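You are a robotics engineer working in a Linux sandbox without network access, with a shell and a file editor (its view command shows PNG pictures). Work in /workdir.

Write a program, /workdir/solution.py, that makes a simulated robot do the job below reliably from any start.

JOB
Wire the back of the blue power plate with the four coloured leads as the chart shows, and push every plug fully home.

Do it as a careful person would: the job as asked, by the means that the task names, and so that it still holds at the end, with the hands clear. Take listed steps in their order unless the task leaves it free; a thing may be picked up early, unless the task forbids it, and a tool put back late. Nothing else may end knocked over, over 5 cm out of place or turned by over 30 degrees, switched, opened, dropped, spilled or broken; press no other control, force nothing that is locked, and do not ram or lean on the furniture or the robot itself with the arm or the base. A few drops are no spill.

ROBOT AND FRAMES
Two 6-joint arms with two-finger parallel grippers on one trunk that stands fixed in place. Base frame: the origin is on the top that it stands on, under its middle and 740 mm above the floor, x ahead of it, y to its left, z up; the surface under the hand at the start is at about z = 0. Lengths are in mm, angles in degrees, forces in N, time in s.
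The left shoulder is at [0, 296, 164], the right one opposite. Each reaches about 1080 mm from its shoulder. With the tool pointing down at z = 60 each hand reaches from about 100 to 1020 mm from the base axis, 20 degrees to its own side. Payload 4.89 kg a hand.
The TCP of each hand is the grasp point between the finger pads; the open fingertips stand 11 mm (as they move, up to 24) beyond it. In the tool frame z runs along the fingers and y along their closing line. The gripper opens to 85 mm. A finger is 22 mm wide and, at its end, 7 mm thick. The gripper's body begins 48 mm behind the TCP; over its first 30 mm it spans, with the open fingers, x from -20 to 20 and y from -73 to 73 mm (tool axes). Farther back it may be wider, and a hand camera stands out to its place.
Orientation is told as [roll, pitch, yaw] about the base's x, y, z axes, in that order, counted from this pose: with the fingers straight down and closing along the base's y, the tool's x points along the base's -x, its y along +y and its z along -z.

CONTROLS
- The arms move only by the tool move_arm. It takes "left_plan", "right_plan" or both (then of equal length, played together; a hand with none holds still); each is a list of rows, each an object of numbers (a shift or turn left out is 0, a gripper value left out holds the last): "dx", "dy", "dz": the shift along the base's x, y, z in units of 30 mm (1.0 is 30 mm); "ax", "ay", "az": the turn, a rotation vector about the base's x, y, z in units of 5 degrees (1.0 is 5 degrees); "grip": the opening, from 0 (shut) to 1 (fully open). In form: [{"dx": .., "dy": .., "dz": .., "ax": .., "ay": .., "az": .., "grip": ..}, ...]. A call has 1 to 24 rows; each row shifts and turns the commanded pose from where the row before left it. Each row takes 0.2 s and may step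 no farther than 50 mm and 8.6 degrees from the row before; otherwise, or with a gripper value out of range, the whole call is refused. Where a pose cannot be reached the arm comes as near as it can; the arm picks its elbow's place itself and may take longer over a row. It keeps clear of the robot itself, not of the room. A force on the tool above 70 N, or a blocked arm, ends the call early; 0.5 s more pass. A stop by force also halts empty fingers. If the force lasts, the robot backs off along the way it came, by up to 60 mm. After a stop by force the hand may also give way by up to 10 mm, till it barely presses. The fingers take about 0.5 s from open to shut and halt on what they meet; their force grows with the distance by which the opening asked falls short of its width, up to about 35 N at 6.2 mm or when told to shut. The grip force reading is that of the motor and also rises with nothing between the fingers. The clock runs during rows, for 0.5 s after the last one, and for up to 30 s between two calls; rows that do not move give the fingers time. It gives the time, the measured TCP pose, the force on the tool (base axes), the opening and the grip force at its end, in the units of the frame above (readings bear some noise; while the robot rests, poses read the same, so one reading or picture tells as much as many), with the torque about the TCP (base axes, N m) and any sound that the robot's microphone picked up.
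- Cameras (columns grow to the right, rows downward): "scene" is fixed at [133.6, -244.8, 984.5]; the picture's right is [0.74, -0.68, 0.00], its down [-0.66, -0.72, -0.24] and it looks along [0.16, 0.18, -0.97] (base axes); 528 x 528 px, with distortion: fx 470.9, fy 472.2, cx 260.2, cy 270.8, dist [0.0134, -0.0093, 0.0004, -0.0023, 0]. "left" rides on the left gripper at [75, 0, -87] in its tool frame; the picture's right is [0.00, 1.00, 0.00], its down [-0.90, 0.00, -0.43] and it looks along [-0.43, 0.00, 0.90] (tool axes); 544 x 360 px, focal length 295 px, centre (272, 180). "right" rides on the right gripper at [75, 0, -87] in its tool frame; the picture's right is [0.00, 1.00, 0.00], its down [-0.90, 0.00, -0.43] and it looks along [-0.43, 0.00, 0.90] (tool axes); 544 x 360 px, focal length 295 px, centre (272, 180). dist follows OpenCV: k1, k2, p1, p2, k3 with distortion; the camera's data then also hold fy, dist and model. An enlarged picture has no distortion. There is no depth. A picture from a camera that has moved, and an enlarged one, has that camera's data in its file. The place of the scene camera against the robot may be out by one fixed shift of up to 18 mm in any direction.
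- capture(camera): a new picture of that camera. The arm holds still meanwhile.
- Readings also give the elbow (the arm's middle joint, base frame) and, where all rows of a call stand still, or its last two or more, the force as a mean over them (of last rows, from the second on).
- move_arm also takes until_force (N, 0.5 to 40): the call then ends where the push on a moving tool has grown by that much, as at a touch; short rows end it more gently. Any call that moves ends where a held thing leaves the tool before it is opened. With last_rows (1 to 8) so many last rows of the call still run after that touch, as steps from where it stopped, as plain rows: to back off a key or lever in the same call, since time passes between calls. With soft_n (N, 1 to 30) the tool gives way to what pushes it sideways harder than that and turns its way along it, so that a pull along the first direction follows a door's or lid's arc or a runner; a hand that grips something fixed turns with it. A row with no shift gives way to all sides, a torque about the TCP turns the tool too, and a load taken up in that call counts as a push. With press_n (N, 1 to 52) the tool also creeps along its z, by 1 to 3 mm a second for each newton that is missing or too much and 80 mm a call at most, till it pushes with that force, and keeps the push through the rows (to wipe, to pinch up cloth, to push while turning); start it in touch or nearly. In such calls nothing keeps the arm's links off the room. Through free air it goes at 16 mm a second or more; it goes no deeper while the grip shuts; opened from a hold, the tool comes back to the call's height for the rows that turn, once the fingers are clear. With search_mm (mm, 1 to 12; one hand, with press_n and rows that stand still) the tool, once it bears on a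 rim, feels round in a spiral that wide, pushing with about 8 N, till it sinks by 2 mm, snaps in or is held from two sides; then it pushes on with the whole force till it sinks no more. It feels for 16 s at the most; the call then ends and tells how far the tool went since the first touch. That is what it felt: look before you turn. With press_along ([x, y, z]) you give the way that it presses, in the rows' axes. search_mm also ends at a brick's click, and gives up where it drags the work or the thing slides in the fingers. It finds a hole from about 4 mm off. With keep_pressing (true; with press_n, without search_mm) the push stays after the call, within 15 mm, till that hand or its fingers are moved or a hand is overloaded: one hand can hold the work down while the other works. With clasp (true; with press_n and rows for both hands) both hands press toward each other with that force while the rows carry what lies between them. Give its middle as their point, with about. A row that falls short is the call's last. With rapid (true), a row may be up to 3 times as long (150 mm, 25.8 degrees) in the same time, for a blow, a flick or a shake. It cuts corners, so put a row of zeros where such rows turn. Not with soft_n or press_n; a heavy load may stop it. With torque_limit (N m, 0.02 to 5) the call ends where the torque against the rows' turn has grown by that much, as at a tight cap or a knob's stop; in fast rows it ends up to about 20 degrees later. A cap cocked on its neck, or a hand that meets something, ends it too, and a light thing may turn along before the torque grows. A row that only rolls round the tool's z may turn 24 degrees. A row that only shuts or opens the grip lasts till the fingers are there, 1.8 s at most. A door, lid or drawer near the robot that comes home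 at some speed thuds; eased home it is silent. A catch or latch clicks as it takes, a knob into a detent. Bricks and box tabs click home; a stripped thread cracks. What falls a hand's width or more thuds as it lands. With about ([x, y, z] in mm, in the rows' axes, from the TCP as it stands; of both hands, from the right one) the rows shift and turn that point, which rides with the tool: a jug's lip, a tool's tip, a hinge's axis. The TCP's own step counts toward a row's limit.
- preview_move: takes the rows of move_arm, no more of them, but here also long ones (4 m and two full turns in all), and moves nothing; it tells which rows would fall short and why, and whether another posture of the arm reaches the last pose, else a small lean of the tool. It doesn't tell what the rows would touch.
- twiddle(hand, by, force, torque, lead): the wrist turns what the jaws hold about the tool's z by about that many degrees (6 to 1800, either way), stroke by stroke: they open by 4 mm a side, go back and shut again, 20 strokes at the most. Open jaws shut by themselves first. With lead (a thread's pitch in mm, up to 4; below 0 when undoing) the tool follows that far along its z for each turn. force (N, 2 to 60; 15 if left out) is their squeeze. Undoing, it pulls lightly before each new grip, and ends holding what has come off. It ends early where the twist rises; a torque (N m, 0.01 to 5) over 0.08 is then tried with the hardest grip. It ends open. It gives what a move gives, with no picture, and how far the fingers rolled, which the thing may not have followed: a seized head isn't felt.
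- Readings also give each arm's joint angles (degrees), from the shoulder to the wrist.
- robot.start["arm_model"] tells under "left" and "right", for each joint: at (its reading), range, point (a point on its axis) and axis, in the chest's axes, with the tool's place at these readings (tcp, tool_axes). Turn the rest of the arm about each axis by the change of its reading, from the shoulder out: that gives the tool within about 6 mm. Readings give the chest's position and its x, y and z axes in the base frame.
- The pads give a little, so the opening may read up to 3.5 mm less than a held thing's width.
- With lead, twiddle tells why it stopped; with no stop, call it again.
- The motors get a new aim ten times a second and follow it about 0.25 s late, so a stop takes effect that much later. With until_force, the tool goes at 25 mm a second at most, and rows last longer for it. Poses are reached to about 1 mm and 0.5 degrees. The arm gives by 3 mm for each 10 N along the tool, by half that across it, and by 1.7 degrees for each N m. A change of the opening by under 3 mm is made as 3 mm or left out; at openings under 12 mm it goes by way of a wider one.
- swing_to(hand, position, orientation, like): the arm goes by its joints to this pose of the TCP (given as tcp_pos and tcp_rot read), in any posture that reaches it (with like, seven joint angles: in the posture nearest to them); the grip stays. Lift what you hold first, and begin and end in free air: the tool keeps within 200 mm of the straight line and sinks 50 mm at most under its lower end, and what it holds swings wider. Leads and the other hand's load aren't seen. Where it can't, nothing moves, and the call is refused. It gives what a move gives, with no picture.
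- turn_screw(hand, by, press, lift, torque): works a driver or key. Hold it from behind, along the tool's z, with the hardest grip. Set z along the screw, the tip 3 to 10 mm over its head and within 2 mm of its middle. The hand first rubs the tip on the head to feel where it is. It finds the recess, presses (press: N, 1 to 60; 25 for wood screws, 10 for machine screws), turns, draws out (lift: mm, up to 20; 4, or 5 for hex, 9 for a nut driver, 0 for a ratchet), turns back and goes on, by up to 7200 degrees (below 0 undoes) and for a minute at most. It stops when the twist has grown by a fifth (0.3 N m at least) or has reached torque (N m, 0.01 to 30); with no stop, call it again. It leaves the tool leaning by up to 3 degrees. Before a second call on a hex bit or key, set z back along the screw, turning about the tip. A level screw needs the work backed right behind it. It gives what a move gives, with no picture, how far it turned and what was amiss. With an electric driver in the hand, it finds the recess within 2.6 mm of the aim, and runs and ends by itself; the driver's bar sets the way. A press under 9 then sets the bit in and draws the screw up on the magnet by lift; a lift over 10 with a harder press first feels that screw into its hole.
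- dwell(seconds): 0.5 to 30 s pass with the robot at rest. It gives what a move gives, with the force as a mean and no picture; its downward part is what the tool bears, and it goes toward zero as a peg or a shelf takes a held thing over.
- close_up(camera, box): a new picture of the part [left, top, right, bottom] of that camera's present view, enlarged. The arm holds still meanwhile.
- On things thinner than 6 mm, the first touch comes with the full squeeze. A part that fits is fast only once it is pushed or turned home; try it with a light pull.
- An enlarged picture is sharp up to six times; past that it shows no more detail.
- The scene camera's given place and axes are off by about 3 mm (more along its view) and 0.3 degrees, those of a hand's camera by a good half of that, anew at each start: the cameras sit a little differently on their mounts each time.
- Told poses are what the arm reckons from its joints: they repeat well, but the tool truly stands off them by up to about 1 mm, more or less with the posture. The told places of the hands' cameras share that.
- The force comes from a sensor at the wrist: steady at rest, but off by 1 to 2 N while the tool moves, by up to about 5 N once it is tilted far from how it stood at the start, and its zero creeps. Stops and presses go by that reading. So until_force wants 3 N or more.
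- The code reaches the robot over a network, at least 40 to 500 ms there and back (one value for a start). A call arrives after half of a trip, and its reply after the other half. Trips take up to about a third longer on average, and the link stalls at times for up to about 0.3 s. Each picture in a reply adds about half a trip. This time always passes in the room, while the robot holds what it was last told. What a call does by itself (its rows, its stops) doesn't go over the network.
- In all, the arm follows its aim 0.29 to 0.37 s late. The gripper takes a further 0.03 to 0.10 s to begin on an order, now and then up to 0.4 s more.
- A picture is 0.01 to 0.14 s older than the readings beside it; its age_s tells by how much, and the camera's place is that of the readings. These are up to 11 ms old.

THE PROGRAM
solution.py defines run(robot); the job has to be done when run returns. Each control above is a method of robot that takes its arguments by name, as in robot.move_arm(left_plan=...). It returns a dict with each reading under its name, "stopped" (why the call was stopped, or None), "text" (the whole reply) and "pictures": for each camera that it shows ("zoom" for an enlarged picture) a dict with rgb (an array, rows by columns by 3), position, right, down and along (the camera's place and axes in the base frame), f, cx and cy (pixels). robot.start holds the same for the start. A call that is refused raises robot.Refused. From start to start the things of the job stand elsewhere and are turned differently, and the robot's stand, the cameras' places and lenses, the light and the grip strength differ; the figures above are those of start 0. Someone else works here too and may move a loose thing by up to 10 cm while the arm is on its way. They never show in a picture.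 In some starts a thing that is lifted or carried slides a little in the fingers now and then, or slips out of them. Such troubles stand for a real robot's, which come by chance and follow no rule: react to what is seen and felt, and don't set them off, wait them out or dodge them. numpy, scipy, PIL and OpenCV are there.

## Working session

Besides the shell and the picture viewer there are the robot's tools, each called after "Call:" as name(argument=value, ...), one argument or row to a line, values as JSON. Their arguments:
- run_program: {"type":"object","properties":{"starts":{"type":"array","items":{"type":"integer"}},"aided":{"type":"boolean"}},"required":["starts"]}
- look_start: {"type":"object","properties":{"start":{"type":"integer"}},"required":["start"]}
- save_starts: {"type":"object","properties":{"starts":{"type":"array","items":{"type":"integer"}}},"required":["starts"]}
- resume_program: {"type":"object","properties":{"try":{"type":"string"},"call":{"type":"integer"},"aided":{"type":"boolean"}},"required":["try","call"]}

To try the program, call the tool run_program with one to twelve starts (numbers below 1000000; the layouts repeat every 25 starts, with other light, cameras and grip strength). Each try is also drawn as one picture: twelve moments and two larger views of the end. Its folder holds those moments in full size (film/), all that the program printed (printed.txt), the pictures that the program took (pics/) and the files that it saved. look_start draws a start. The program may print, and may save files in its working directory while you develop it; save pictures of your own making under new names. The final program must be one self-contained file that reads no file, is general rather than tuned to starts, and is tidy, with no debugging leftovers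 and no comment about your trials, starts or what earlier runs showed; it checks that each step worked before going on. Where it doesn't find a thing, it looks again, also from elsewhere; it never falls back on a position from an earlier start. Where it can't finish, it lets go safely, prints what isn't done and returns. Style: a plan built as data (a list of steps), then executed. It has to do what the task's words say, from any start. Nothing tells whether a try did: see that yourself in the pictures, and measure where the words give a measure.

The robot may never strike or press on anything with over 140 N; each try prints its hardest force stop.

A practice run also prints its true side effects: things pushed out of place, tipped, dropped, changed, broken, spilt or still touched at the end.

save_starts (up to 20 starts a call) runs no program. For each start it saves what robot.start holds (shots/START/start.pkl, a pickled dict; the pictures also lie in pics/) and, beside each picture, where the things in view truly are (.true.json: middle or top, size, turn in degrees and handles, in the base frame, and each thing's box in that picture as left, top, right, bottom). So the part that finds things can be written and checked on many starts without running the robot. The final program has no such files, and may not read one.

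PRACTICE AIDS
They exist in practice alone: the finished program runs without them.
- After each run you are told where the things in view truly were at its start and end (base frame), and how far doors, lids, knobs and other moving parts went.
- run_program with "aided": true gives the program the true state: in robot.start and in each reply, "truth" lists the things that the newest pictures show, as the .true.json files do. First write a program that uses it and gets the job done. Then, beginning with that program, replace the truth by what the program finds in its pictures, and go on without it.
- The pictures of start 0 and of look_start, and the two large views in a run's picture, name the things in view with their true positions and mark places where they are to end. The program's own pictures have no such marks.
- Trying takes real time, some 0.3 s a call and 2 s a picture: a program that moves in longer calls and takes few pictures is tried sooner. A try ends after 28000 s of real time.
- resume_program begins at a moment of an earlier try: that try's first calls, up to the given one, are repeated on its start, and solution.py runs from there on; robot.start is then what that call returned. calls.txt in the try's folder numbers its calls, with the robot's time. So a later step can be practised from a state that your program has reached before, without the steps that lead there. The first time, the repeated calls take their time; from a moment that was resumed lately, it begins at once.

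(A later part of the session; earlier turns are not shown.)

```bash
cd /workdir/dev && cat m87_choose.py
```

```text
# ---------------------------------------------------------------- choosing what to do

class Planner(Bench):
    """Weighs the ways to handle a lead, and moves nothing."""

    def __init__(self, robot):
        super().__init__(robot)
        self.attempts = []          # the pinches that were tried for the plug in work
        self.laid = []              # where that plug has been laid down so far
        self.caught = set()         # the leads that have been caught on something

    def next_terminals(self, colour):
        """Where a lead's next plug may go. A terminal that one arm hardly reaches comes first, while the lead is loose."""
        spans = {name: max(distance(apply(self.plate, TERMINALS[name]), hand.arm.base) for hand in self.hands)
                 for name in self.free_terminals(colour)}
        return [max(spans, key=spans.get)] if max(spans.values()) > 900 else list(spans)

    def leash(self, colour, tcp, plug):
        """How far from its seated plug a lead may be carried if it is pinched at this pose."""
        anchor = self.anchor(colour)
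        if anchor is None:
            return np.inf
        rest = 0 if plug is None else lead_length(colour) - 30 - 1.3 * distance(apply(tcp, 20 * UP), plug.position)
        return max(rest, distance(apply(tcp, 20 * UP), anchor[:3, 3]))

    def spin_at_rest(self, colour, frame):
        anchor = self.anchor(colour)
        return None if anchor is None else easy_spin(frame, anchor)

    def stretches_by(self, plug, length, whole=False):
        """A plug's pin, pieces of its cord up to this far from the plug, and if asked the whole plug."""
        own, pin, body = self.cords_of([plug.colour], [plug.frame]), apply(plug.frame, PIN_LINE), apply(plug.frame, PLUG_CORE)
        line = trace_cord(own, plug.frame, length)
        own = np.vstack([own, line[cdist(line, own).min(axis=1, initial=99) > 3]])
        return ([Stretch(0, pin, (8, 9.5, 5, 2), 5.5, PINCH_SETTINGS, own, body)]
                + [cord_stretch(2.5 + k / 6, line[k:k + 8], np.vstack([own, pin[::2]]), body) for k in range(1, len(line) - 7, 2)]
                + [Stretch(3, apply(plug.frame, middle), (0, -4, 4, -8), 5.5, [(opening, 0, 0)], own[::4], NO_POINTS)
                   for middle, opening in WHOLE_PLUG if whole])

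    def stretches_near(self, colour, place):
        """Pieces of a lead's cord around a place."""
        own, stretches = self.cords_of([colour], self.seated.values()), []
        for point in own[np.linalg.norm(own - place, axis=1) < 70]:
            near = own[np.linalg.norm(own - point, axis=1) < 12]
            middle = near.mean(axis=0)
            _, spread, axes = np.linalg.svd((near - middle) / np.sqrt(len(near)))
            if len(near) > 4 and spread[0] > 5 and spread[1] < 1.6 and all(distance(middle, other.line[4]) > 12 for other in stretches):
                stretches.append(cord_stretch(distance(point, place) / 30, middle + np.outer(np.linspace(-10, 10, 8), axes[0]), own))
        return stretches

    def pinch_cost(self, colour):
        """A function that rates a pose of the fingers on a lead for the other cords there, and for having failed before."""
        others = self.other_cords(colour)

        def cost(tcp, opening):
            repeats = sum(1 + (np.trace(pinch.tcp[:3, :3].T @ tcp[:3, :3]) > 2.7) for pinch in self.attempts
                          if distance(apply(pinch.tcp, 20 * UP), apply(tcp, 20 * UP)) < 15)
            return 2 * cord_price(tcp, opening, others) + 1.2 * repeats

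        return cost

    def pinches_of(self, colour, stretches, plug=None, to_pass_on=False):
        self.mind_plugs(but=plug and plug.position)
        return list_pinches(self.room, self.hands, stretches, self.pinch_cost(colour), plug if to_pass_on else None)

    def seats_for(self, hand, grip, colour):
        """The seats that a hand can bring a plug to with this grip, the best first."""
        cords = self.other_cords(colour)

        def surcharge(_, seat):
            tcp = seat @ grip.tool
            return (max(self.room.strain(hand, place, RELEASE_OPENING) for place in (shifted(tcp, -2 * UP), tcp @ pose(-STANDOFF * UP)))
                    + 0.7 * cord_price(tcp, RELEASE_OPENING, cords))

        options = [(price, terminal, seat) for terminal in self.next_terminals(colour)
                   for price, seat in list_seats(self.plate, terminal, self.seated)]
        return [Seat(price, terminal, seat, hand.arm.yaw(seat @ grip.tool), self.spin_at_rest(colour, seat))
                for price, terminal, seat in by_price(options, surcharge)]

    def meeting_spots(self, colour, origin):
        """Places where a plug may change hands: (price, place). A loose lead hangs free there."""
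        anchor, terminal, spots = self.anchor(colour), self.next_terminals(colour)[0], []
        for u, v in itertools.product(range(-300, 201, 50), (-150, -110, -55, 0, 55, 110)):
            spot = apply(self.plate, (u, v, lead_length(colour) + HANGING if anchor is None else 150))
            cramp = sum(4 * ramp(distance(spot[:2], hand.arm.base[:2]), 300, 200) for hand in self.hands)
            if anchor is None:
                spots.append((cramp + distance(spot[:2], (420, 0)) / 200 + distance(spot, origin) / 300 + self.room.height(spot) / 40, spot))
            elif distance(spot, anchor[:3, 3]) < lead_length(colour) - 50:
                way = distance(spot, origin) + distance((u, v, 150), TERMINALS[terminal])
                spots.append((cramp + way / 150 + max(0, 110 - v * cord_side(terminal)) / 70, spot))
        chosen = []
        for price, spot in by_price(spots):
            if all(distance(spot, other) > (130 if anchor is None else 70) for _, other in chosen):
                chosen.append((price, spot))
        return chosen[:10]

    def plan_meeting(self, giver, start, held, colour, spin):
        """The best way for a giver at this pose to hold out a plug that sits like this in its hand; or None."""
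        taker, frame, room, options = giver.partner, start @ held, self.room, []
        spots, yaw = self.meeting_spots(colour, frame[:3, 3]), giver.arm.yaw(start)
        for grip in itertools.islice(fitting_grips(held), 4):
            seats = self.seats_for(taker, grip, colour)
            options += [(grip.price + seat.price + price + extra, grip, pose(spot, rotation @ frame[:3, :3]), seats)
                        for seat in seats[:1] for price, rotation in meeting_turns(start, frame @ grip.tool) for extra, spot in spots]

        def surcharge(grip, goal, seats):
            giving, taking = goal @ inverse(held), goal @ grip.tool
            price = np.inf if taker.arm.joints(taking) is None else room.strain(giver, giving, RELEASE_OPENING)
            if price < np.inf:
                with room.standing(giver, giving, CORD_WIDTH):
                    for back in (0, 2 * STANDOFF):
                        price += 0 if price == np.inf else room.strain(taker, taking @ pose(-back * UP), GRIP_OPENING, 0) / 2
            if price < np.inf:
                swing, onset = giver.arm.yaw(giving) - yaw, taker.arm.yaw(taking)
                price += (min(seat.price + turning_price(seat, onset, spin + swing) for seat in seats) - seats[0].price
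                          + abs(swing) / 300 + room.strain(giver, giving @ pose(-2 * STANDOFF * UP), RELEASE_OPENING) / 2)
            return price

        for price, grip, goal, _ in itertools.islice(by_price(options, surcharge, 1.0), 12):
            path = carry_path(room, giver, start, goal @ inverse(held), CORD_WIDTH, self.lifts(colour, start[:3, 3]))
            if path is not None:
                return Meeting(price, grip, goal, spin + giver.arm.yaw(path[-1]) - yaw, path)
        return None

    def lifts(self, colour, place):
        """Detours that peel a loose lead off the bench from this place. One that has been caught is drawn out lengthwise."""
        length = lead_length(colour)
        if self.anchor(colour) is not None or place[2] > length:
            return [[]]
        far = max([place, *self.spots[colour]], key=lambda spot: distance(spot, place))
        parts = (-0.7, -0.5, -0.3, 0) if colour in self.caught else (0.9, 0.5, 0)
        return [[(*(place + part * (far - place))[:2], z) for z in (0.75 * length, length + HANGING)] for part in parts] + [[]]

    def free_spots(self, colour, cost):
        """Places on the bench where a plug can be laid and taken up again, the best first. cost(places) rates their use."""
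        spots = apply(self.plate, lattice(range(-280, 341, 20), range(-230, 181, 15), [6]).reshape(-1, 3))
        room_around = self.room.height(spots, ndimage.distance_transform_edt(self.room.ground < 3) * self.room.CELL)
        prices = (cost(spots) + 3 * ramp(room_around, 65, 25)
                  + 3 * ramp(cdist(spots, self.other_cords(colour)).min(axis=1, initial=99), 55, 10))
        for place in self.laid:
            prices += 2 * ramp(np.linalg.norm(spots - place, axis=1), 80, 30)
        givers = [taker.partner for taker in self.hands
                  if any(self.seats_for(taker, grip, colour) for grip in GRIPS if grip.price == 0)] or self.hands

        def access(spot):
            prices = [min(8, *(lean / 20 + sum(self.room.strain(giver, pose(spot + z * UP, leaning(giver, spot, lean, yaw)), 22) for z in (30, 140))
                               for lean in (0, 25) for yaw in (0, 120, 240))) for giver in givers]
            return min(prices) + max(prices) / 8

        return (spot for _, spot in by_price(zip(prices[room_around > 24], spots[room_around > 24]), access))

    def paying_out(self, hand, start, end, colour, way):
        """A path on which a hand carries a loose lead hanging free, sets its far plug down that way, and pays it out to this pose."""
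        length = lead_length(colour)

        def cost(spots):
            offsets = (spots - end[:3, 3]) * (1, 1, 0)
            spans = np.linalg.norm(offsets, axis=1)
            return np.abs(spans - 0.7 * length) / 45 + np.maximum(0, spans + 40 - length) / 6 + 5 * (1 - unit(offsets) @ way)

        for spot in itertools.islice(self.free_spots(colour, cost), 80):
            for axes in (end[:3, :3], upright(end)[:3, :3]):
                descent = [pose([*spot[:2], z], axes) for z in (length + HANGING, length - 20)] + [shifted(end, 25 * UP), end]
                if self.room.strain(hand, descent[1], PLUG_WIDTH) < np.inf and self.room.passable(hand, descent[::-1], PLUG_WIDTH):
                    path = carry_path(self.room, hand, start, descent[0], PLUG_WIDTH, self.lifts(colour, start[:3, 3]))
                    if path is not None:
                        note("park", apply(inverse(self.plate), spot).round())  #D
                        return path + descent[1:]
        return carry_path(self.room, hand, start, end, PLUG_WIDTH)

    def plan_delivery(self, taker, start, grip, colour, spin):
        """The best way to a seat for a plug that a taker at this pose holds; or None."""
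        yaw, anchor = taker.arm.yaw(start), self.anchor(colour)
        for seat in sorted(self.seats_for(taker, grip, colour), key=lambda seat: seat.price + turning_price(seat, yaw, spin))[:8]:
            end, side = shifted(seat.frame @ grip.tool, HOVER * UP), cord_side(seat.terminal)
            if anchor is None:
                slack = apply(self.plate, (np.mean([TERMINALS[name][0] for name in WIRING[colour]]), 150 * side, 0))
                path = self.paying_out(taker, start, end, colour, heading(bearing(slack - end[:3, 3])))
            else:
                aside = [apply(self.plate, (TERMINALS[seat.terminal][0], side * v, 115)) for v in (150, 115, 80)]
                detours = [[point] for point in aside if distance(point, anchor[:3, 3]) < lead_length(colour) - 45]
                path = carry_path(self.room, taker, start, end, PLUG_WIDTH, detours + [[]])
            if path is not None:
                if anchor is not None: note("twist", round(spin + seat.yaw - yaw - seat.spin))  #D
                return Delivery(taker, grip, seat.terminal, seat.frame, path)
        return None

    def plan_laying(self, hand, start, colour, leash):
        """A path on which a hand at this pose lays what it holds of a lead where it can be taken well; or None."""
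        anchor, yaw = self.anchor(colour), hand.arm.yaw(start)
        centre = (self.plate if anchor is None else anchor)[:3, 3]

        def cost(spots):
            spans = np.linalg.norm(spots - centre, axis=1)
            prices = np.abs(spans - min(leash, 180)) / 60 + np.linalg.norm(spots - start[:3, 3], axis=1) / 250
            astray = ramp(apply(inverse(self.plate), spots)[:, 1] * cord_side(WIRING[colour][0]), 60, -60)
            return np.where(spans < leash, prices + (0 if anchor is None else 4) * astray, np.inf)

        def ends_at(spot):
            wanted = yaw + wrap(bearing(spot - centre) - bearing(start[:3, 3] - centre))
            ends = [pose(spot + (finger_reach(0) + 10) * UP, turn(swing * UP) @ upright(start)[:3, :3]) for swing in range(0, 360, 45)]
            ends = [end for end in ends if self.room.strain(hand, end, RELEASE_OPENING) < np.inf]
            return sorted(ends, key=lambda end: abs(hand.arm.yaw(end) - wanted))[:2]

        for end in itertools.islice(itertools.chain.from_iterable(map(ends_at, self.free_spots(colour, cost))), 60):
            inward = np.copysign(1, (centre - end[:3, 3]) @ self.plate[:3, 0]) * self.plate[:3, 0]
            path = (self.paying_out(hand, start, end, colour, inward) if anchor is None
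                    else carry_path(self.room, hand, start, end, PLUG_WIDTH))
            if path is not None:
                return path
        return None

    def plan_tug(self, hand, colour, snag, way):
        """The lowest pose to which a hand can pull a lead this way from a snag, with its tail clear of the clutter; or None."""
        for rise, extra, swing in itertools.product(range(30, 81, 10), (90, 45, 0), (0, 30, -30, 60, -60)):
            run, height = (lead_length(colour) + extra) * heading(rise)[:2]
            goal = pose(snag + run * way + height * UP, turn(swing * UP) @ upright(hand.aim)[:3, :3])
            below = goal[:3, 3] + lattice(range(-30, 31, 15), range(-30, 31, 15), [0]).reshape(-1, 3)
            x, y, _ = apply(inverse(self.chart), below).T
            bare = (self.room.height(below) < 20) | ((np.abs(x) < CHART_HALF_WIDTH + 25) & (y > -30))
            if bare.all() and self.room.passable(hand, [hand.aim, raised(hand.aim, 120), goal], PLUG_WIDTH):
                return goal
        return None

    def lead_in_way(self, colour):
        """Another lead whose loose plug lies where this lead's next plug has to go; or None."""
        if any(self.seats_for(hand, grip, colour) for hand in self.hands for grip in GRIPS if grip.price == 0):
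            return None
        holes = [apply(self.plate, TERMINALS[name]) for name in self.next_terminals(colour)]
        return next((other for other, spots in self.spots.items() for spot in spots[:len(self.free_terminals(other))]
                     if other != colour and any(distance(spot, hole) < 40 for hole in holes)), None)

    def choose_grip(self, plugs):
        """The best way for a taker to grip one of these plugs where it stands, pin downward: (plug, pinch, delivery), or None."""
        for plug in plugs:
            self.mind_plugs(but=plug.position)
            cost, own = self.pinch_cost(plug.colour), self.cords_of([plug.colour], [plug.frame])

            def surcharge(hand, tcp, opening, _):
                return (max(self.room.strain(hand, place, opening) for place in (shifted(tcp, UP), tcp @ pose(-STANDOFF * UP)))
                        + cost(tcp, opening) + cord_price(tcp, opening, own))

            options = [(grip.price + extra + 4 * ramp(plug.score, 0.75, 0.5), hand, plug.frame @ grip.tool, opening, grip)
                       for hand, grip, (opening, extra) in itertools.product(self.hands, GRIPS, ((GRIP_OPENING, 0), (RELEASE_OPENING, 1)))
                       if (plug.frame @ grip.tool)[2, 2] < -0.6]
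            for price, *pinch, grip in itertools.islice(by_price(options, surcharge), 8):
                delivery = price < 7 and self.plan_delivery(*pinch[:2], grip, plug.colour, self.spin_at_rest(plug.colour, plug.frame) or 0)
                if delivery:
                    return plug, Pinch(price, *pinch), delivery
        return None

    def choose_pinch(self, plugs):
        """The best way to go on with one of these plugs: (plug, pinch, meeting), or None. With no meeting it is first laid elsewhere."""
        options = [(pinch.price + 4 * ramp(plug.score, 0.75, 0.5), plug, pinch)
                   for plug in plugs for pinch in self.pinches_of(plug.colour, self.stretches_by(plug, 65), plug, True)]
        best, choice = 35, None
        for price, plug, pinch in by_price(options):
            if price + 3 < best:
                self.mind_plugs(but=plug.position)
                meeting = self.plan_meeting(pinch.hand, pinch.tcp, once_pinched(inverse(pinch.tcp) @ plug.frame), plug.colour,
                                            self.spin_at_rest(plug.colour, plug.frame) or 0)
                if meeting is not None and price + meeting.price < best:
                    best, choice = price + meeting.price, (plug, pinch, meeting)
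        if choice is None or choice[1].price > 7.5 + 2 * len(self.laid):
            for price, plug, pinch in by_price((pinch.price, plug, pinch) for plug in plugs
                                               for pinch in self.pinches_of(plug.colour, self.stretches_by(plug, 120, whole=True), plug)):
                self.mind_plugs(but=plug.position)
                if ((choice is None or price < choice[1].price - 2)
                        and self.plan_laying(pinch.hand, pinch.tcp, plug.colour, self.leash(plug.colour, pinch.tcp, plug))):
                    return plug, pinch, None
        return choice

    def handy_places(self, colour):
        """Points on a lead's cord, first those that lie in the open and far from its seated plug."""
        own, anchor = self.cords_of([colour], self.seated.values()), self.anchor(colour)
        spans = np.linalg.norm(own - (self.plate if anchor is None else anchor)[:3, 3], axis=1)
        prices = 6 * ramp(spans, 300, 400) if anchor is None else 4 * ramp(spans, 160, 40) + 9 * (spans > lead_length(colour))
        prices += 3 * ramp(np.sum(cdist(own, own) < 60, axis=1), 35, 10)
        prices += sum(self.room.height(own + 20 * heading(angle)) > own[:, 2] for angle in range(0, 360, 60))
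        for pinch in self.attempts:
            prices += 2 * ramp(np.linalg.norm(own - pinch.tcp[:3, 3], axis=1), 80, 30)
        while prices.min(initial=np.inf) < np.inf:
            place = own[prices.argmin()]
            prices[np.linalg.norm(own - place, axis=1) < 70] = np.inf
            yield place
```

```bash
cd /workdir/dev && head -c 29000 m90_job.py
```

```text
# ---------------------------------------------------------------- the job

Step = namedtuple("Step", "title action arguments tries vital", defaults=((), 2, False))


class Job(Planner):
    """The steps that change the bench. A step raises Setback if it did not work."""

    def __init__(self, robot):
        super().__init__(robot)
        self.latched = set()        # terminals whose plugs have been pushed all the way
        self.confirmed = {}         # terminals found to be right since a lead was last handled: the pops heard till then

    def find_pinch(self, colour):
        """Look closely at a lead and choose where to take hold of it. Failing a plug, any of its cord will do.

        Returns the plug, the pinch and what is to follow: a delivery, a meeting, or None if the lead is only to be moved.
        """
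        plugs = self.loose_plugs(colour)
        choice = self.choose_grip(plugs) or self.choose_pinch(plugs)
        if choice is not None:
            return choice
        for place in itertools.islice(self.handy_places(colour), 3):
            views = self.rig.look_around(self.hands, place, 240, 160)
            if len(views) > 1:
                self.note_cords(views, place, 80)
                for pinch in sorted(self.pinches_of(colour, self.stretches_near(colour, place)), key=lambda pinch: pinch.price):
                    if self.plan_laying(pinch.hand, pinch.tcp, colour, self.leash(colour, pinch.tcp, None)):
                        return None, pinch, None
        raise Setback("the fingers cannot get at the lead")

    def take(self, pinch, plug):
        """Close the fingers on a cord, after a last look at its plug from close by."""
        _, hand, tcp, opening = pinch
        self.attempts.append(pinch)
        self.confirmed.clear()
        self.mind_plugs(but=plug and plug.position)
        if not (self.rig.travel(hand, tcp @ pose(-STANDOFF * UP), opening) and hand.can_reach([tcp])):
            raise Setback("the hand cannot get to the lead")
        if plug is not None:
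            view = hand.picture(plug.position, 75)
            seen = track_plug([view], plug.colour, plug.frame, (0.5, 150.0))
            shift, ray = seen.position - plug.position, unit(plug.position - view.camera[:3, 3])
            trace_plug("before grip", seen, [view], self.plate, plug.frame)  #D
            if seen.score < 0.5 * plug.score or np.linalg.norm(shift) > 4:
                raise Setback("the plug is not where it was")
            tcp = shifted(tcp, (shift - ray * shift[2] / ray[2]) * 0.7)
        hand.follow([tcp @ pose(-14 * UP)], 0.4)
        hand.creep(tcp, 7)
        hand.grip(0)
        note("pinched", hand.tcp[:3, 3] - tcp[:3, 3], hand.opening)  #D
        if not hand.holding:
            self.let_go(hand)
            raise Setback("the fingers did not close on the cord")

    def carry(self, hand, colour, path):
        """Move what a hand holds of a lead along a path. If the lead is caught, the hand goes back."""
        start = hand.aim
        if not self.rig.make_room(hand):
            raise Setback("the other hand is in the way")
        spots, self.cords[colour], self.spots[colour] = self.spots[colour], NO_POINTS, []
        self.mind_plugs()
        arrived = hand.follow(path, 0.7, until_force=9)
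        if not hand.holding:
            raise Setback("the lead slipped out of the fingers")
        if not arrived:
            steps = [start] + subdivide([start] + path, 15, 5)
            here = np.argmin([distance(apply(step, 100 * BALL), apply(hand.aim, 100 * BALL)) for step in steps])
            hand.follow([raised(step, 45) for step in steps[here::-1]], 0.7, until_force=20)
            self.spots[colour] = spots
            self.caught.add(colour)
            if self.anchor(colour) is None:
                self.work_free(hand, colour)
            raise Setback("the lead is caught")

    def work_free(self, hand, colour):
        """Tug gently from side to side at a loose lead that is caught at the plate, till it follows both ways."""
        u, v, _ = apply(inverse(self.plate), hand.aim[:3, 3])
        side = np.copysign(1, v)
        snag, followed = apply(self.plate, (np.clip(u, -80, 80), 52 * side, 20)), 0
        for slant in TUG_SLANTS:
            goal = self.plan_tug(hand, colour, snag, turn(slant * UP) @ self.plate[:3, 1] * side)
            if goal is not None and hand.holding and followed < 2:
                followed = followed + 1 if hand.follow([raised(hand.aim, 120), goal], 0.7, until_force=11) else 0
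                note("tug", slant, followed, apply(inverse(self.plate), hand.aim[:3, 3]).round(), apply(inverse(self.plate), goal[:3, 3]).round())  #D
                slack = shifted(hand.aim, 25 * unit(snag - hand.aim[:3, 3]))
                if not followed and self.room.passable(hand, [hand.aim, slack], PLUG_WIDTH):
                    hand.follow([slack], 0.5)

    def way_back(self, hand):
        """The pose to which a hand can draw back along its fingers."""
        ways = [hand.aim @ pose(-back * UP) for back in (2 * STANDOFF, STANDOFF, 25)]
        return next((way for way in ways if self.room.passable(hand, [ways[-1], way], RELEASE_OPENING, 0)), ways[-1])

    def let_go(self, hand, opening=RELEASE_OPENING):
        hand.grip(max(opening, hand.opening + 5))
        hand.follow([self.way_back(hand)], 0.4)

    def lay_down(self, hand, colour, leash):
        """Put whatever a hand holds of a lead on the bench, or as low as it gets, and let go."""
        self.rig.make_room(hand)
        with self.room.standing(hand.partner, hand.partner.aim, hand.partner.opening):
            path = self.plan_laying(hand, hand.aim, colour, leash) if hand.holding else None
            if path is not None:
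                with contextlib.suppress(Setback):
                    self.carry(hand, colour, path)
            lower = [shifted(hand.aim, -drop * UP) for drop in range(0, 200, 5)]
            clear = list(itertools.takewhile(lambda tcp: self.room.strain(hand, shifted(tcp, -12 * UP), RELEASE_OPENING) < np.inf, lower))
            if hand.holding and len(clear) > 2:
                hand.follow(clear[-1:], 0.5, until_force=5)
            self.laid.append(hand.aim[:3, 3])
            note("laid", hand.name, apply(inverse(self.plate), hand.aim[:3, 3]).round(), hand.opening)  #D
            self.let_go(hand, next((wide for wide in (44, 34) if self.room.strain(hand, hand.aim, wide) < np.inf), RELEASE_OPENING))

    def see_held(self, giver, colour, expected):
        """The pose of the plug that a giver holds out."""
        point = expected[:3, 3]

        def blocked(ray):
            return 7 * ramp(gap_to_hand(giver.aim, CORD_WIDTH, point + np.outer(np.arange(-160, 160, 4), ray)), 9, -4)

        views = [self.rig.picture(giver, point, 80)] if apply(inverse(giver.aim), point)[0] > 0 else []
        if views and held_by_pin(inverse(giver.aim) @ expected) and abs(giver.opening - CORD_WIDTH) < 0.5:
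            plug = track_plug(views, colour, expected, (0.5, 100.0))
            trace_plug("by pin", plug, views, self.plate, expected, expected)  #D
            if plug.score > 0.6 and distance(plug.position, point) < 3 and np.linalg.norm(turn_between(expected, plug.frame)) < 10:
                return expected
        views = self.rig.look_around([giver.partner], point, 230, 110, views, blocked)
        if len(views) < 2:
            raise Setback("the plug that is held out cannot be viewed")
        plug = track_plug(views, colour, expected)
        if plug.score < 0.72:
            plug = max(filter(None, [plug, fit_plug(views, colour, point, views)]), key=lambda fit: fit.score)
        trace_plug("held", plug, views, self.plate, expected, expected)  #D
        if plug.score < 0.5:
            raise Setback("the plug that is held out is not in sight")
        return plug.frame

    def receive(self, taker, colour, frame, spin, missed):
        """Close a taker's fingers on the plug that its partner holds out. Returns the delivery, or None.

        missed collects the slants at which a grip has failed; these are tried last.
        """
        giver, room = taker.partner, self.room
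        for grip in sorted(fitting_grips(inverse(giver.tcp) @ frame), key=lambda grip: slant_of(grip) in missed):
            tcp = frame @ grip.tool
            far = tcp @ pose(-2 * STANDOFF * UP)
            if room.strain(taker, tcp, GRIP_OPENING, 0) == np.inf or not room.passable(taker, [tcp, far], GRIP_OPENING, 0):
                continue
            with room.standing(giver, room.rests[giver], OPEN):
                delivery = self.plan_delivery(taker, tcp, grip, colour, spin)
            with room.standing(taker, tcp, PLUG_WIDTH):
                free_to_go = delivery and any(room.routes(giver, self.way_back(giver), room.rests[giver], OPEN))
            if free_to_go and self.rig.travel(taker, far, GRIP_OPENING) and taker.can_reach([tcp]):
                arrived = taker.follow([tcp @ pose(-25 * UP)], 0.5) and taker.creep(tcp, 6)
                if arrived and abs(taker.grip(0) - PLUG_WIDTH) < 1.3:
                    note("received", round(bearing(grip.tool[:, 2])), taker.opening)  #D
                    return delivery
                note("MISSED", arrived, taker.opening)  #D
                self.let_go(taker)
                missed.add(slant_of(grip))
                break
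        return None

    def hand_over(self, giver, colour, meeting):
        """Pass the plug by which a giver has pinched the cord to its partner. Returns the delivery."""
        missed = set()
        for _ in range(3):
            self.carry(giver, colour, meeting.path)
            with self.room.standing(giver, giver.aim, CORD_WIDTH):
                frame = self.see_held(giver, colour, meeting.frame)
                spin = meeting.spin + wrap(spin_in_hand(giver.aim, frame) - spin_in_hand(giver.aim, meeting.frame))
                delivery = self.receive(giver.partner, colour, frame, spin, missed)
            if delivery:
                with self.room.standing(giver.partner, giver.partner.aim, PLUG_WIDTH):
                    self.let_go(giver)
                return delivery
            meeting = self.plan_meeting(giver, giver.aim, inverse(giver.aim) @ frame, colour, spin)
            if meeting is None:
                break
        raise Setback("the plug cannot be handed over")

    def true_grip(self, hand, grip, colour):
        """The grip as a picture of the held plug shows it."""
        expected = hand.tcp @ inverse(grip.tool)
        view = hand.picture(expected[:3, 3], 60)
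        plug = track_plug([view], colour, expected, (0.5, 5000.0))
        trace_plug("in hand", plug, [view], self.plate, expected, hand.tcp)  #D
        return grip._replace(tool=inverse(plug.frame) @ hand.tcp) if plug.score > 0.45 else grip

    def cord_in_way(self, hand, grip, seat):
        """The cord under the plug that a hand holds just over its seat: (colour, shift from the hole); or None."""
        hole = apply(seat, (BODY[0] - 3, 0, 0))

        def blocked(ray):
            return 9 * ramp(gap_to_hand(hand.aim, PLUG_WIDTH, hole - np.outer(np.arange(30, 200, 4), ray)), 12, -2)

        views = [self.rig.picture(hand, hole, 60)]
        with self.room.standing(hand, hand.aim, PLUG_WIDTH):
            views = self.rig.look_around([hand.partner], hole, 260, 60, views, blocked)
        if not self.rig.make_room(hand):
            raise Setback("the other hand is in the way")
        score, colour, shift = cord_under(views, seat, hand.tcp @ inverse(grip.tool))
        trace_under(views, seat, hand.tcp @ inverse(grip.tool), (score, colour, shift))  #D
        return (colour, shift * (1, 1, 0)) if score > 0.2 else None

    def sweep(self, hand, cord, sense):
        """With the pin of a held plug, brush a cord at this shift from the hole outward (sense 1) or across the hole (-1)."""
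        here = hand.aim
        for length, slant in sorted(itertools.product((50, 35, 25, 16), range(-60, 61, 20)), key=lambda way: abs(way[1]) / 3 - way[0]):
            way = sense * heading(bearing(cord) + slant)
            start = cord - 8 * way
            path = [shifted(here, step) for step in (12 * UP, start + 12 * UP, start, start + length * way, 0 * UP)]
            if self.room.passable(hand, path, PLUG_WIDTH):
                note("sweep", length, slant, sense)  #D
                if not hand.follow([step for step in path for _ in range(2)], 0.15, until_force=7):
                    hand.follow([shifted(hand.aim, 12 * UP), shifted(here, 12 * UP)], 0.3)
                return

    def unwind(self, hand, grip, terminal, seat, cord):
        """Lift a held plug off its own cord, turn its boot to that side and come in again. Returns the seat for that turn."""
        sense = np.copysign(1, np.cross(seat[:3, 1], cord)[2])
        for angle in (90, 60, 30, -45, 0):
            turned = turned_about(seat, seat[:3, 3], turn(sense * angle * UP))
            end, out = shifted(turned @ grip.tool, HOVER * UP), 35 * turned[:3, 1]
            path = [shifted(hand.aim, 55 * UP), shifted(end, out + 40 * UP), shifted(end, out), end]
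            aimed_well = angle == 0 or crowding(terminal, bearing((inverse(self.plate) @ turned)[:, 1]), self.seated) < 2.5
            if (aimed_well and self.room.passable(hand, [hand.aim] + path, PLUG_WIDTH)
                    and self.room.strain(hand, turned @ grip.tool, RELEASE_OPENING) < np.inf):
                note("unwind", sense * angle)  #D
                if not hand.follow(path, 0.5, until_force=9):
                    raise Setback("the lead is caught")
                return turned
        return seat

    def line_up(self, hand, grip, colour, terminal, seat):
        """Bring a held plug's pin just over its terminal, with no cord under the plug. Returns the seat and the tool's pose there."""
        for remedy in REMEDIES + [None]:
            seen = self.true_grip(hand, grip, colour)
            if self.room.strain(hand, shifted(seat @ seen.tool, 4 * UP), PLUG_WIDTH) == np.inf:
                seen = grip
            tcp = seat @ seen.tool
            if hand.aim[2, 3] > tcp[2, 3] + SKIM + 6:
                hand.follow([shifted(tcp, HOVER * UP)], 0.4)
            hand.creep(shifted(tcp, SKIM * UP), 5)
            obstacle = self.cord_in_way(hand, seen, seat)
            if obstacle is None or remedy is None:
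                break
            if remedy == "unwind" and obstacle[0] == colour:
                seat = self.unwind(hand, seen, terminal, seat, obstacle[1])
            else:
                self.sweep(hand, obstacle[1], -1 if remedy == "sweep across" else 1)
        return seat, tcp

    def insert(self, hand, grip, colour, terminal, seat):
        """Feel a held plug into a terminal and push till it holds there. Returns the plug's pose."""
        for reach in (5, 9):
            seat, tcp = self.line_up(hand, grip, colour, terminal, seat)
            felt = hand.press(20, search_mm=reach)
            if "sank" in felt and "snap" not in felt:
                hand.press(28)
            proud = hand.tcp[2, 3] - tcp[2, 3]
            note("inserted", hand.tcp[:3, 3] - tcp[:3, 3], "snap" in felt, "sank" in felt or None)  #D
            if "snap" in felt or ("sank" in felt and -7 < proud < 7.5):
                return seat
            hand.follow([shifted(hand.aim, (HOVER - proud) * UP)], 0.3)
            hand.aim = hand.tcp
        raise Setback("the plug does not go in")

    def push_on(self, terminal):
        """Push on the back of a plug with shut fingers. Returns how proud it stood at the first touch and under the push."""
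        seat = self.seated[terminal]
        top, cords = seat[:3, 3] + (BODY[0] + finger_reach(0)) * UP, self.cords_of(WIRING, self.seated.values())

        def surcharge(hand, tcp):
            price = self.room.strain(hand, shifted(tcp, 2.5 * UP), 0)
            if price == np.inf or next(self.room.exits(hand, shifted(tcp, 30 * UP), 0), None) is None:
                return np.inf
            return price + abs(hand.arm.joints(tcp)[5] - hand.joints[5]) / 100

        poses = [(price, pose(top, turn(yaw * UP) @ TOOL_DOWN) @ pose(shift)) for yaw in range(0, 360, 30) for price, shift in PUSH_SHIFTS]
        options = [(price + 2 * cord_price(tcp, 0, cords) + 3 * self.rig.resting(hand), hand, tcp) for price, tcp in poses for hand in self.hands]
        for _, hand, tcp in itertools.islice(by_price(options, surcharge, 0.5), 8):
            if self.rig.travel(hand, shifted(tcp, 30 * UP), 0):
                heights = [-np.inf] * 2
                if not hand.creep(shifted(tcp, -4 * UP), 5):
                    heights[0] = hand.tcp[2, 3] - tcp[2, 3]
                    on_cord = terminal in self.latched and 1.3 < heights[0] < 3.2
                    if not on_cord:
                        hand.press(46)
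                    heights[1] = hand.tcp[2, 3] - tcp[2, 3]
                hand.send([{"dz": 1}] * 2 + [{"dz": 0}])
                hand.aim = hand.tcp
                note("pressed", terminal, *heights)  #D
                return heights
        raise Setback("no hand can get to the terminal")

    def press_home(self, terminal):
        """Push a plug home. Returns whether it felt firm and at the right height."""
        self.mind_plugs()
        touched, pushed = self.push_on(terminal)
        if pushed < -3:
            del self.seated[terminal]
            raise Setback("the plug is not in its terminal")
        if pushed < 1.0:
            self.latched.add(terminal)
        return pushed < 1.0 and touched - pushed < 0.9

    def unplug(self, terminal):
        """Draw a plug just out of its terminal, swivelled a little if need be. Returns the delivery that puts it back."""
        frame, cords = self.seated[terminal], self.cords_of(WIRING, self.seated.values())
        self.mind_plugs(but=frame[:3, 3])

        def surcharge(hand, grip, seat):
            tcp = seat @ grip.tool
            return (max(self.room.strain(hand, place, RELEASE_OPENING) for place in (shifted(tcp, -2 * UP), tcp @ pose(-STANDOFF * UP)))
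                    + cord_price(tcp, RELEASE_OPENING, cords))

        options = [(grip.price + abs(swivel) / 8, hand, grip, frame @ pose(axes=turn([swivel, 0, 0])))
                   for hand, grip, swivel in itertools.product(self.hands, GRIPS, (0, -12, 12, -22, 22))]
        for _, hand, grip, seat in itertools.islice(by_price(options, surcharge), 6):
            tcp = seat @ grip.tool
            if self.rig.travel(hand, tcp @ pose(-STANDOFF * UP), RELEASE_OPENING):
                if hand.creep(shifted(tcp, 2 * UP), 8) and abs(hand.grip(0) - PLUG_WIDTH) < 1.3:
                    del self.seated[terminal]
                    self.confirmed.clear()
                    hand.follow([shifted(tcp, SKIM * UP)], 0.03)
                    return Delivery(hand, grip, terminal, seat, [])
                self.let_go(hand)
        raise Setback("a plug that is not home cannot be drawn out")

    def straighten(self, colour, delivery):
        """Lift a plug from over its seat till the cord is just taut, which takes out a kink. Returns the delivery from there."""
        (hand, grip, _, seat, _), anchor = delivery, self.anchor(colour)
        if anchor is not None:
            slack, taut = (pose(anchor[:3, 3] + (lead_length(colour) + extra) * unit(2 * UP - seat[:3, 1]), seat[:3, :3]) @ grip.tool
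                           for extra in (-35, 25))
            way = [shifted(hand.aim, 50 * UP), slack]
            way_back = self.plan_delivery(hand, slack, grip, colour, self.spin_at_rest(colour, seat))
            if way_back and self.room.passable(hand, [hand.aim, *way, taut], PLUG_WIDTH):
                if hand.follow(way, 0.7, until_force=5):
                    hand.follow([taut], 0.025, until_force=3.5)
                    note("straightened", distance((hand.aim @ inverse(grip.tool))[:3, 3], anchor[:3, 3]) - lead_length(colour))  #D
                    hand.follow([slack], 0.5)
                    return way_back
                note("straightening stopped")  #D
                return delivery._replace(path=[way[0], shifted(seat @ grip.tool, HOVER * UP)])
        return delivery

    def seat_plug(self, colour, delivery):
        """Bring the plug that a hand holds into its terminal, let go and push it home."""
        hand, grip, terminal, seat, path = delivery
        try:
            if path:
                self.carry(hand, colour, path)
            self.seated[terminal] = self.insert(hand, grip, colour, terminal, seat)
        except Setback:
            self.lay_down(hand, colour, np.inf if self.anchor(colour) is None else lead_length(colour) - 55)
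            raise
        self.let_go(hand)
        self.latched.discard(terminal)
        self.press_home(terminal)

    def plug_in(self, colour):
        """Take up a loose plug of a lead and put it home in its terminal."""
        plug, pinch, sequel = self.find_pinch(colour)
        trace_choice((plug, pinch, sequel), self.plate)  #D
        self.take(pinch, plug)
        try:
            if sequel is None:
                raise Setback("the lead could only be laid in a handier place")
            if isinstance(sequel, Delivery) and abs(pinch.hand.opening - PLUG_WIDTH) > 1.3:
                raise Setback("the plug does not sit squarely in the fingers")
            delivery = self.hand_over(pinch.hand, colour, sequel) if isinstance(sequel, Meeting) else sequel
        except Setback:
            self.lay_down(pinch.hand, colour, self.leash(colour, pinch.tcp, plug))
            raise
        note("deliver", delivery.terminal, round(bearing((inverse(self.plate) @ delivery.seat)[:, 1])))  #D
        self.attempts, self.laid = [], []
        self.seat_plug(colour, delivery)

    def connect(self, colour, count):
        """See to it that this many plugs of a lead are in their terminals."""
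        for _ in range(len(self.free_terminals(colour)) + count - 2):
            self.survey()
            self.inspect_plate()
            other = self.lead_in_way(colour)
            self.plug_in(other or colour)
            if other:
                raise Setback(f"the {other} lead lay on the terminal")

    def confirm(self, colour, terminal):
        """Make sure by feel, or else by sight, that a plug is home. One that stands proud is drawn out and put in again."""
        if terminal not in self.seated:
            self.connect(colour, 2)
        pops = sum(hand.pops for hand in self.hands)
        if not (self.confirmed.get(terminal) == pops or self.press_home(terminal) or self.looks_home(colour, terminal)):
            self.seat_plug(colour, self.straighten(colour, self.unplug(terminal)))
            raise Setback("the plug stood proud")
        self.confirmed[terminal] = pops

    def finish(self):
        self.mind_plugs()
        if not all([self.rig.make_room(hand) for hand in self.hands]):
            raise Setback("a hand is not clear")

    def plan(self):
        """The steps of the job. The wiring comes round again for any plug that was missed or has come out."""
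        prepare = ([Step("raise the arms", self.rig.clear_start), Step("find the plate", self.locate_plate, vital=True)]
                   + [Step(f"calibrate the {hand.name} hand", self.calibrate_hand, (hand,), 3, True) for hand in self.hands]
                   + [Step("map the bench", self.map_bench, vital=True)])
        wire = []
        for colour, terminals in WIRING.items():
            wire += [Step(f"connect plug {count} of the {colour} lead", self.connect, (colour, count), 5) for count in (1, 2)]
            wire += [Step(f"push home the plug of {name}", self.confirm, (colour, name), 3) for name in terminals]
        check = [Step("look the plate over", self.inspect_plate)]
        return prepare + wire + 3 * (check + wire)


def attempt(step):
    """Try a step as often as it allows. Returns why it did not work, or None."""
    for _ in range(step.tries):
        trace_step(step)  #D
        try:
            return step.action(*step.arguments)
        except Setback as setback:
            note("SETBACK", setback)  #D
            reason = setback
    return reason


def run(robot):
    job, outcomes = Job(robot), {}
    _state["job"] = job  #D
    for step in job.plan():
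        if skip_step(job, step): continue  #D
        outcomes[step.title] = attempt(step)
        if step.vital and outcomes[step.title]:
            outcomes["wire the plate"] = "it could not be begun"
            break
    outcomes["draw the hands clear"] = attempt(Step("draw the hands clear", job.finish))
    for title, reason in outcomes.items():
        if reason:
            print(f"Not done: {title} ({reason}).")
```

```bash
cd /workdir/dev && cat m85_bench.py m6_plate.py
```

```text
# ---------------------------------------------------------------- knowing the bench

# The wiring chart: each lead with its two terminals.
WIRING = {"yellow": ("switch OUT", "socket L"), "black": ("inlet N", "socket N"),
          "red": ("inlet L", "switch IN"), "green": ("inlet E", "socket E")}
SLACK = 150.0               # how much longer a lead is than the way between its terminals
HANGING = 110.0             # how high the low end of a lead is carried


def lead_length(colour):
    return distance(*(TERMINALS[name] for name in WIRING[colour])) + SLACK


class Bench:
    """What is known of the bench, and the looks that find it out."""

    def __init__(self, robot):
        self.rig = Rig(robot)
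        self.room, self.hands = self.rig.room, self.rig.hands
        self.plate = self.chart = None
        self.fixtures = []          # boxes around the plate and the wooden blocks
        self.seated = {}            # terminal: the pose of the plug in it
        self.spots = {}             # colour: places that may hold a loose plug, the likeliest first
        self.mistaken = []          # (colour, place) where a closer look showed no plug
        self.cords = dict.fromkeys(WIRING, NO_POINTS)

    def free_terminals(self, colour):
        return [name for name in WIRING[colour] if name not in self.seated]

    def anchor(self, colour):
        """The pose of a lead's plug that is in a terminal, or None."""
        return next((self.seated[name] for name in WIRING[colour] if name in self.seated), None)

    def locate_plate(self):
        shot = self.rig.robot.start["pictures"]["scene"]
        guess = blue_middle(View(shot["rgb"], camera_of(shot), shot["f"], (shot["cx"], shot["cy"])))
        for point in ([] if guess is None else [guess]) + [np.array([350, y, SOCKET_TOP]) for y in (0, -300, 300, -600)]:
            view = self.rig.look(self.hands, point, 420, lambda ray, yaw: angle_between(ray, -UP) / 10 + abs(yaw) / 60)
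            self.plate = None if view is None else find_plate(view, point)
            if self.plate is not None:
                behind = apply(inverse(self.plate), self.room.cells)[..., 1]
                self.room.ground = np.clip((behind - 110) * CHART_SLOPE, LOW, TALL)
                right = self.hands[1]
                self.room.set_rest(right, np.clip(bearing(self.plate[:3, 3] - right.arm.base) - 130, -150, -80))
                return
        raise Setback("the plate is not in sight")

    def calibrate_hand(self, hand):
        views = []

        def cost(ray, yaw):
            return abs(angle_between(ray, -UP) - (28 if views else 0)) / 12 + sum(
                max(0, 90 - abs(wrap(yaw - bearing(view.camera[:, 1])))) / 20
                + max(0, 30 - angle_between(ray, view.camera[:3, 2])) / 10 for view in views)

        for _ in range(4):
            views += filter(None, [self.rig.look([hand], apply(self.plate, SOCKET_TOP * UP), 260, cost, 230)])
        hand.trim, plate = calibrate(views, self.plate)
        hand.cast = bench_cast(views, plate)
        if hand is self.hands[1]:
            hand.offset = pose(apply(self.plate, SOCKET_TOP * UP) - apply(plate, SOCKET_TOP * UP))
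            hand.aim = hand.offset @ hand.aim
        else:
            self.plate = plate
        note("hand", hand.name, "plate", plate[:3, 3], bearing(plate[:, 0]), "offset", hand.offset[:3, 3], "cast", hand.cast)  #D

    def overview(self):
        def cost(ray, yaw):
            return angle_between(ray, -UP) / 8 + abs(wrap(2 * (yaw - bearing(self.plate[:, 1])))) / 80

        points = [apply(self.plate, (u, v, 0)) for u, v in ((230, 90), (230, -80), (0, -80), (-230, -80), (-230, 90), (0, 90))]
        views = list(filter(None, [self.rig.look(self.hands, point, 420, cost) for point in points]))
        if len(views) < 3:
            raise Setback("the bench cannot be viewed")
        return views

    def map_bench(self):
        views = self.overview()
        self.chart = find_chart(views, self.plate)
        self.fixtures = [(self.plate, *box) for box in PLATE_BOXES] + [(find_block(views, self.plate, end), *BLOCK) for end in (-1, 1)]
        self.room.set_bench(bench_heights(self.room.cells, views, self.plate, self.chart), self.fixtures)
        dump("bench", (self.plate, self.chart, self.room.bench.astype(np.float16)))  #D

    def mind_plugs(self, but=None):
        """Keep the hands clear of all plugs but the one at this place."""
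        boxes = [(frame, *box) for frame in self.seated.values() for box in PLUG_BOXES]
        boxes += [(pose(spot), (-10, -10, 0), (10, 10, 6))
                  for colour, spots in self.spots.items() for spot in spots[:len(self.free_terminals(colour))]]
        self.room.set_things([box for box in boxes if but is None or distance(box[0][:3, 3], but) > 12])

    def doubt(self, colour, spot):
        """How unlikely it is that a patch of this colour at this place is a plug."""
        reach = distance(spot, self.plate[:3, 3])
        return (0.3 * sum(name == colour and distance(spot, place) < 15 for name, place in self.mistaken)
                + 0.4 * (self.room.height(spot, self.room.bench) > (spot[2] + 4 if reach < 280 else 20))
                + 0.5 * ramp(reach, 340, 500) + 0.2 * ramp(spot[2] - self.room.height(spot, self.room.bench), 20, 50))

    def survey(self):
        views = self.overview()
        self.note_cords(views, self.plate[:3, 3], np.inf)
        for colour, terminals in WIRING.items():
            anchors = [self.seated[name][:3, 3] for name in terminals if name in self.seated]
            spots = [(share - self.doubt(colour, spot), spot)
                     for spot, share in plug_spots(without_lookalikes(views, colour, self.plate, self.chart), colour)
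                     if all(distance(spot, frame[:3, 3]) > 16 for frame in self.seated.values())
                     and all(distance(spot, anchor) < lead_length(colour) + 30 for anchor in anchors)]
            spots.sort(key=lambda option: -option[0])
            self.spots[colour] = [spot for share, spot in spots if share > 0.25 and len(anchors) < 2]
            note("spots", colour, [(*np.round(apply(inverse(self.plate), p)).astype(int).tolist(), round(float(s), 2)) for s, p in spots if s > 0.2][:6])  #D
        self.mind_plugs()

    def note_cords(self, views, point, radius):
        """Bring the known cord points up to date around a point."""
        for colour, known in self.cords.items():
            seen = cord_points(without_lookalikes(views, colour, self.plate, self.chart), colour, self.plate)
            stale = (np.linalg.norm((known - point)[:, :2], axis=1) < radius) | (cdist(known, seen).min(axis=1, initial=99) < 4)
            self.cords[colour] = np.vstack([known[~stale], seen])

    def cords_of(self, colours, clear_of=()):
        """The known points on these leads, but for those on the plugs with these poses."""
        points = np.vstack([self.cords[colour] for colour in colours])
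        for frame in clear_of:
            local = apply(inverse(frame), points)
            points = points[np.any(np.abs(local - (0, 2.5, 0)) > BODY + (2, 4.5, 1), axis=1) & (gap_to_segment(local, 0 * PIN_TIP, PIN_TIP) > 2.5)]
        return points

    def other_cords(self, colour):
        return self.cords_of([other for other in WIRING if other != colour], self.seated.values())

    def look_for_plug(self, colour, spot, width):
        """The best fit of a loose plug in new pictures of this width around a place, or None; and the pictures."""
        views = self.rig.look_around(self.hands, spot, 240, width)
        plain = without_lookalikes(views, colour, self.plate, self.chart)
        for view, frame in itertools.product(plain, self.seated.values()):
            view.hide(apply(frame, box_corners(*PLUG_BOXES[0])))
        plug = fit_plug(views, colour, spot, plain) if len(views) > 1 else None
        trace_plug("examine", plug, views, self.plate)  #D
        loose = plug and all(distance(plug.position, frame[:3, 3]) > 11 for frame in self.seated.values())
        return plug if loose else None, views

    def examine(self, colour, spot):
        """The plug at about this place, from a close look and if in doubt a closer one; None if there is none."""
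        plug, views = self.look_for_plug(colour, spot, 160)
        if len(views) > 1:
            self.note_cords(views, spot, 80)
        if plug and 0.42 < plug.score < 0.65:
            plug = max(filter(None, [plug, self.look_for_plug(colour, plug.position, 75)[0]]), key=lambda fit: fit.score)
        if plug and plug.score > 0.7:
            self.room.set_bench(self.room.without_patch(plug.position), self.fixtures)
            self.mind_plugs()
        return plug if plug and plug.score > 0.55 else None

    def loose_plugs(self, colour):
        """The loose plugs of a lead that are in sight."""
        plugs, count = [], len(self.free_terminals(colour))
        for spot in self.spots[colour][:count + 2]:
            if len(plugs) < count and all(distance(spot, plug.position) > 14 for plug in plugs):
                plug = self.examine(colour, spot)
                if plug is None:
                    self.mistaken.append((colour, spot))
                elif all(distance(plug.position, other.position) > 8 for other in plugs):
                    plugs.append(plug)
        self.spots[colour] = [plug.position for plug in plugs]
        return plugs

    def inspect_plate(self):
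        """See where the cords run over the plate, and forget those plugs that have left their terminals."""
        middle = apply(self.plate, SOCKET_TOP * UP)
        views = self.rig.look_around(self.hands, middle, 320, 250)
        if len(views) < 2:
            raise Setback("the plate cannot be viewed")
        self.note_cords(views, middle, 135)
        self.forget_bare(views)

    def forget_bare(self, views):
        for name in list(self.seated):
            if any(terminal_pixel(view, self.plate, TERMINALS[name], 2) is not None for view in views):
                note("LOST", name)  #D
                del self.seated[name]

    def looks_home(self, colour, terminal):
        """Whether a plug that felt springy is seen down on its terminal and upright; more strictly so if no cord lies over it."""
        middle = self.seated[terminal][:3, 3]
        views = self.rig.look_around(self.hands, middle, 240, 80)
        self.forget_bare(views)
        if len(views) < 2 or terminal not in self.seated:
            raise Setback("the plug is not to be seen in its terminal")
        plug = max((track_plug(views, colour, seat_frame(self.plate, terminal, angle), (0.03, 30.0)) for angle in range(0, 360, 30)),
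                   key=lambda fit: fit.score)
        trace_plug("seated", plug, views, self.plate, self.seated[terminal])  #D
        if plug.score > 0.5:
            self.seated[terminal] = seat_frame(self.plate, terminal, bearing((inverse(self.plate) @ plug.frame)[:, 1]))
        self.note_cords(views, middle, 40)
        x, y, z = (self.cords_of(WIRING) - middle).T
        rise, tilt = (0.8, 4.5) if np.any((np.hypot(x, y) < 10) & (z > BODY[0] + 0.5)) else (0.2, 1.7)
        return plug.position[2] < middle[2] + rise and (plug.score < 0.5 or angle_between(plug.frame[:3, 0], -UP) < tilt)


# ---------------------------------------------------------------- the plate
# The plate's frame lies on the bench under its middle, with x running from the inlet to the socket.

SOCKET_TOP = 50.0
TERMINALS = {name: np.array([x, y, SOCKET_TOP]) for name, (x, y) in {
    "inlet L": (-88, 32), "inlet E": (-88, 0), "inlet N": (-88, -32), "switch IN": (-12, 18), "switch OUT": (-12, -18),
    "socket E": (72, 18), "socket L": (56, -16), "socket N": (88, -16)}.items()}
HOLES = np.array(list(TERMINALS.values()))
PLATE_BOXES = [((-135, -62, 0), (135, 62, 8)), ((-135, -40, 0), (135, 40, 26)), ((-120, -52, 0), (120, 52, 30)),
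               ((-135, -22, 0), (135, 22, 33)), ((-110, -45, 0), (-74, 45, 50)), ((-29, -38, 0), (5, 38, 50)),
               ((39, -37, 0), (105, 37, 50))]


def brass_match(view, frame, radius, step, sharp):
    """How well each place around a frame's origin matches a terminal's brass collar, and the places' x and y."""
    axis, near = (step * np.arange(-round(r / step), round(r / step) + 1) for r in (radius + 8, 8))
    x, y = np.abs(np.meshgrid(near, near))
    collar = ramp(np.maximum(x, y), 6.5, 5.5) * ramp(np.hypot(x, y), 2.3, 3.3) if sharp else ramp(np.hypot(x, y), 8, 5)
    gold = np.clip(chroma_of(view.rgb)[..., 1], -0.2, 0.9)
    match = cv2.matchTemplate(view.flatten(gold, frame, axis, axis, 0), collar.astype(np.float32), cv2.TM_CCOEFF_NORMED)
    return match, axis[len(near) // 2:-(len(near) // 2)]


def blue_middle(view):
    """The middle of the largest deep blue patch on the bench, or None."""
    xs, ys = np.arange(50, 750, 4.0), np.arange(-1000, 700, 4.0)
    blue = view.flatten(view.mask("blue"), np.eye(4), xs, ys, 30)
    share = cv2.GaussianBlur(blue, (0, 0), 18)
    i, j = np.unravel_index(share.argmax(), share.shape)
    return np.array([xs[i], ys[j], SOCKET_TOP]) if share[i, j] > 0.02 else None


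def find_plate(view, middle):
    """The plate's frame from the pattern of its terminals around a point on their level, or None."""
    match, axis = brass_match(view, pose(middle), 270, 1.0, False)
    peaks = np.argwhere((match > 0.65) & (match == ndimage.maximum_filter(match, 15)))
    peaks = middle[:2] + axis[peaks[np.argsort(-match[tuple(peaks.T)])[:24]]]
    best, plate = 4.5, None
    for (a, b), (c, d) in itertools.product(itertools.permutations(peaks[:12], 2), itertools.combinations(HOLES[:, :2], 2)):
        if distance(c, d) > 60 and abs(distance(a, b) - distance(c, d)) < 4:
            axes = turn(UP * (bearing(b - a) - bearing(d - c)))
            frame = pose([*((a + b) / 2 - axes[:2, :2] @ (c + d) / 2), 0], axes)
            hits = ramp(cdist(apply(frame, HOLES)[:, :2], peaks).min(axis=1), 6, 1).sum()
            if hits > best:
                best, plate = hits, frame
    return plate


def terminal_pixel(view, plate, hole, radius=7):
    """Where a bare terminal shows in a view, or None if it is covered or out of sight."""
    frame = plate @ pose(hole)
    if not view.shows(apply(frame, box_corners((-8, -8, 0), (8, 8, 0)))).all():
        return None
    match, axis = brass_match(view, frame, radius, 0.25, True)
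    if match.max() < 0.8:
        return None
    i, j = ndimage.center_of_mass(np.maximum(0, match - match.max() + 0.04))
    return view.project(apply(frame, [axis[0] + 0.25 * i, axis[0] + 0.25 * j, 0]))


def calibrate(views, plate):
    """The plate's frame and how the camera truly sits on its mount, from the terminals seen from several sides."""
    seen = [(k, hole, terminal_pixel(view, plate, hole, 15)) for k, view in enumerate(views) for hole in HOLES]
    seen = [sighting for sighting in seen if sighting[2] is not None]
    if len(seen) < 8:
        raise Setback("too few terminals show")
    spread = np.concatenate([[2.5] * 3, [0.25] * 3, [30, 30, 0.7, 0.1, 0.1, 10], [0.35] * (3 * len(views))])

    def unpack(x):
        return pose(x[:3], turn(x[3:6])), plate @ pose(x[6:9], turn(x[9:12])), x[12:].reshape(-1, 3)

    def errors(x):
        trim, frame, slides = unpack(x)
        back = [view.camera @ inverse(trim) @ inverse(view.camera) @ frame for view in views]
        misses = np.array([views[k].project(apply(back[k], hole) + slides[k]) - pixel for k, hole, pixel in seen]) / 0.25
        return np.concatenate([(misses / (1 + misses ** 2 / 9) ** 0.25).ravel(), x / spread])

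    result = least_squares(errors, np.zeros(len(spread)), x_scale=spread)
    note("calibration", len(seen), result.x, "rms", 0.25 * np.std(result.fun[:2 * len(seen)]))  #D
    return unpack(result.x)[:2]
```

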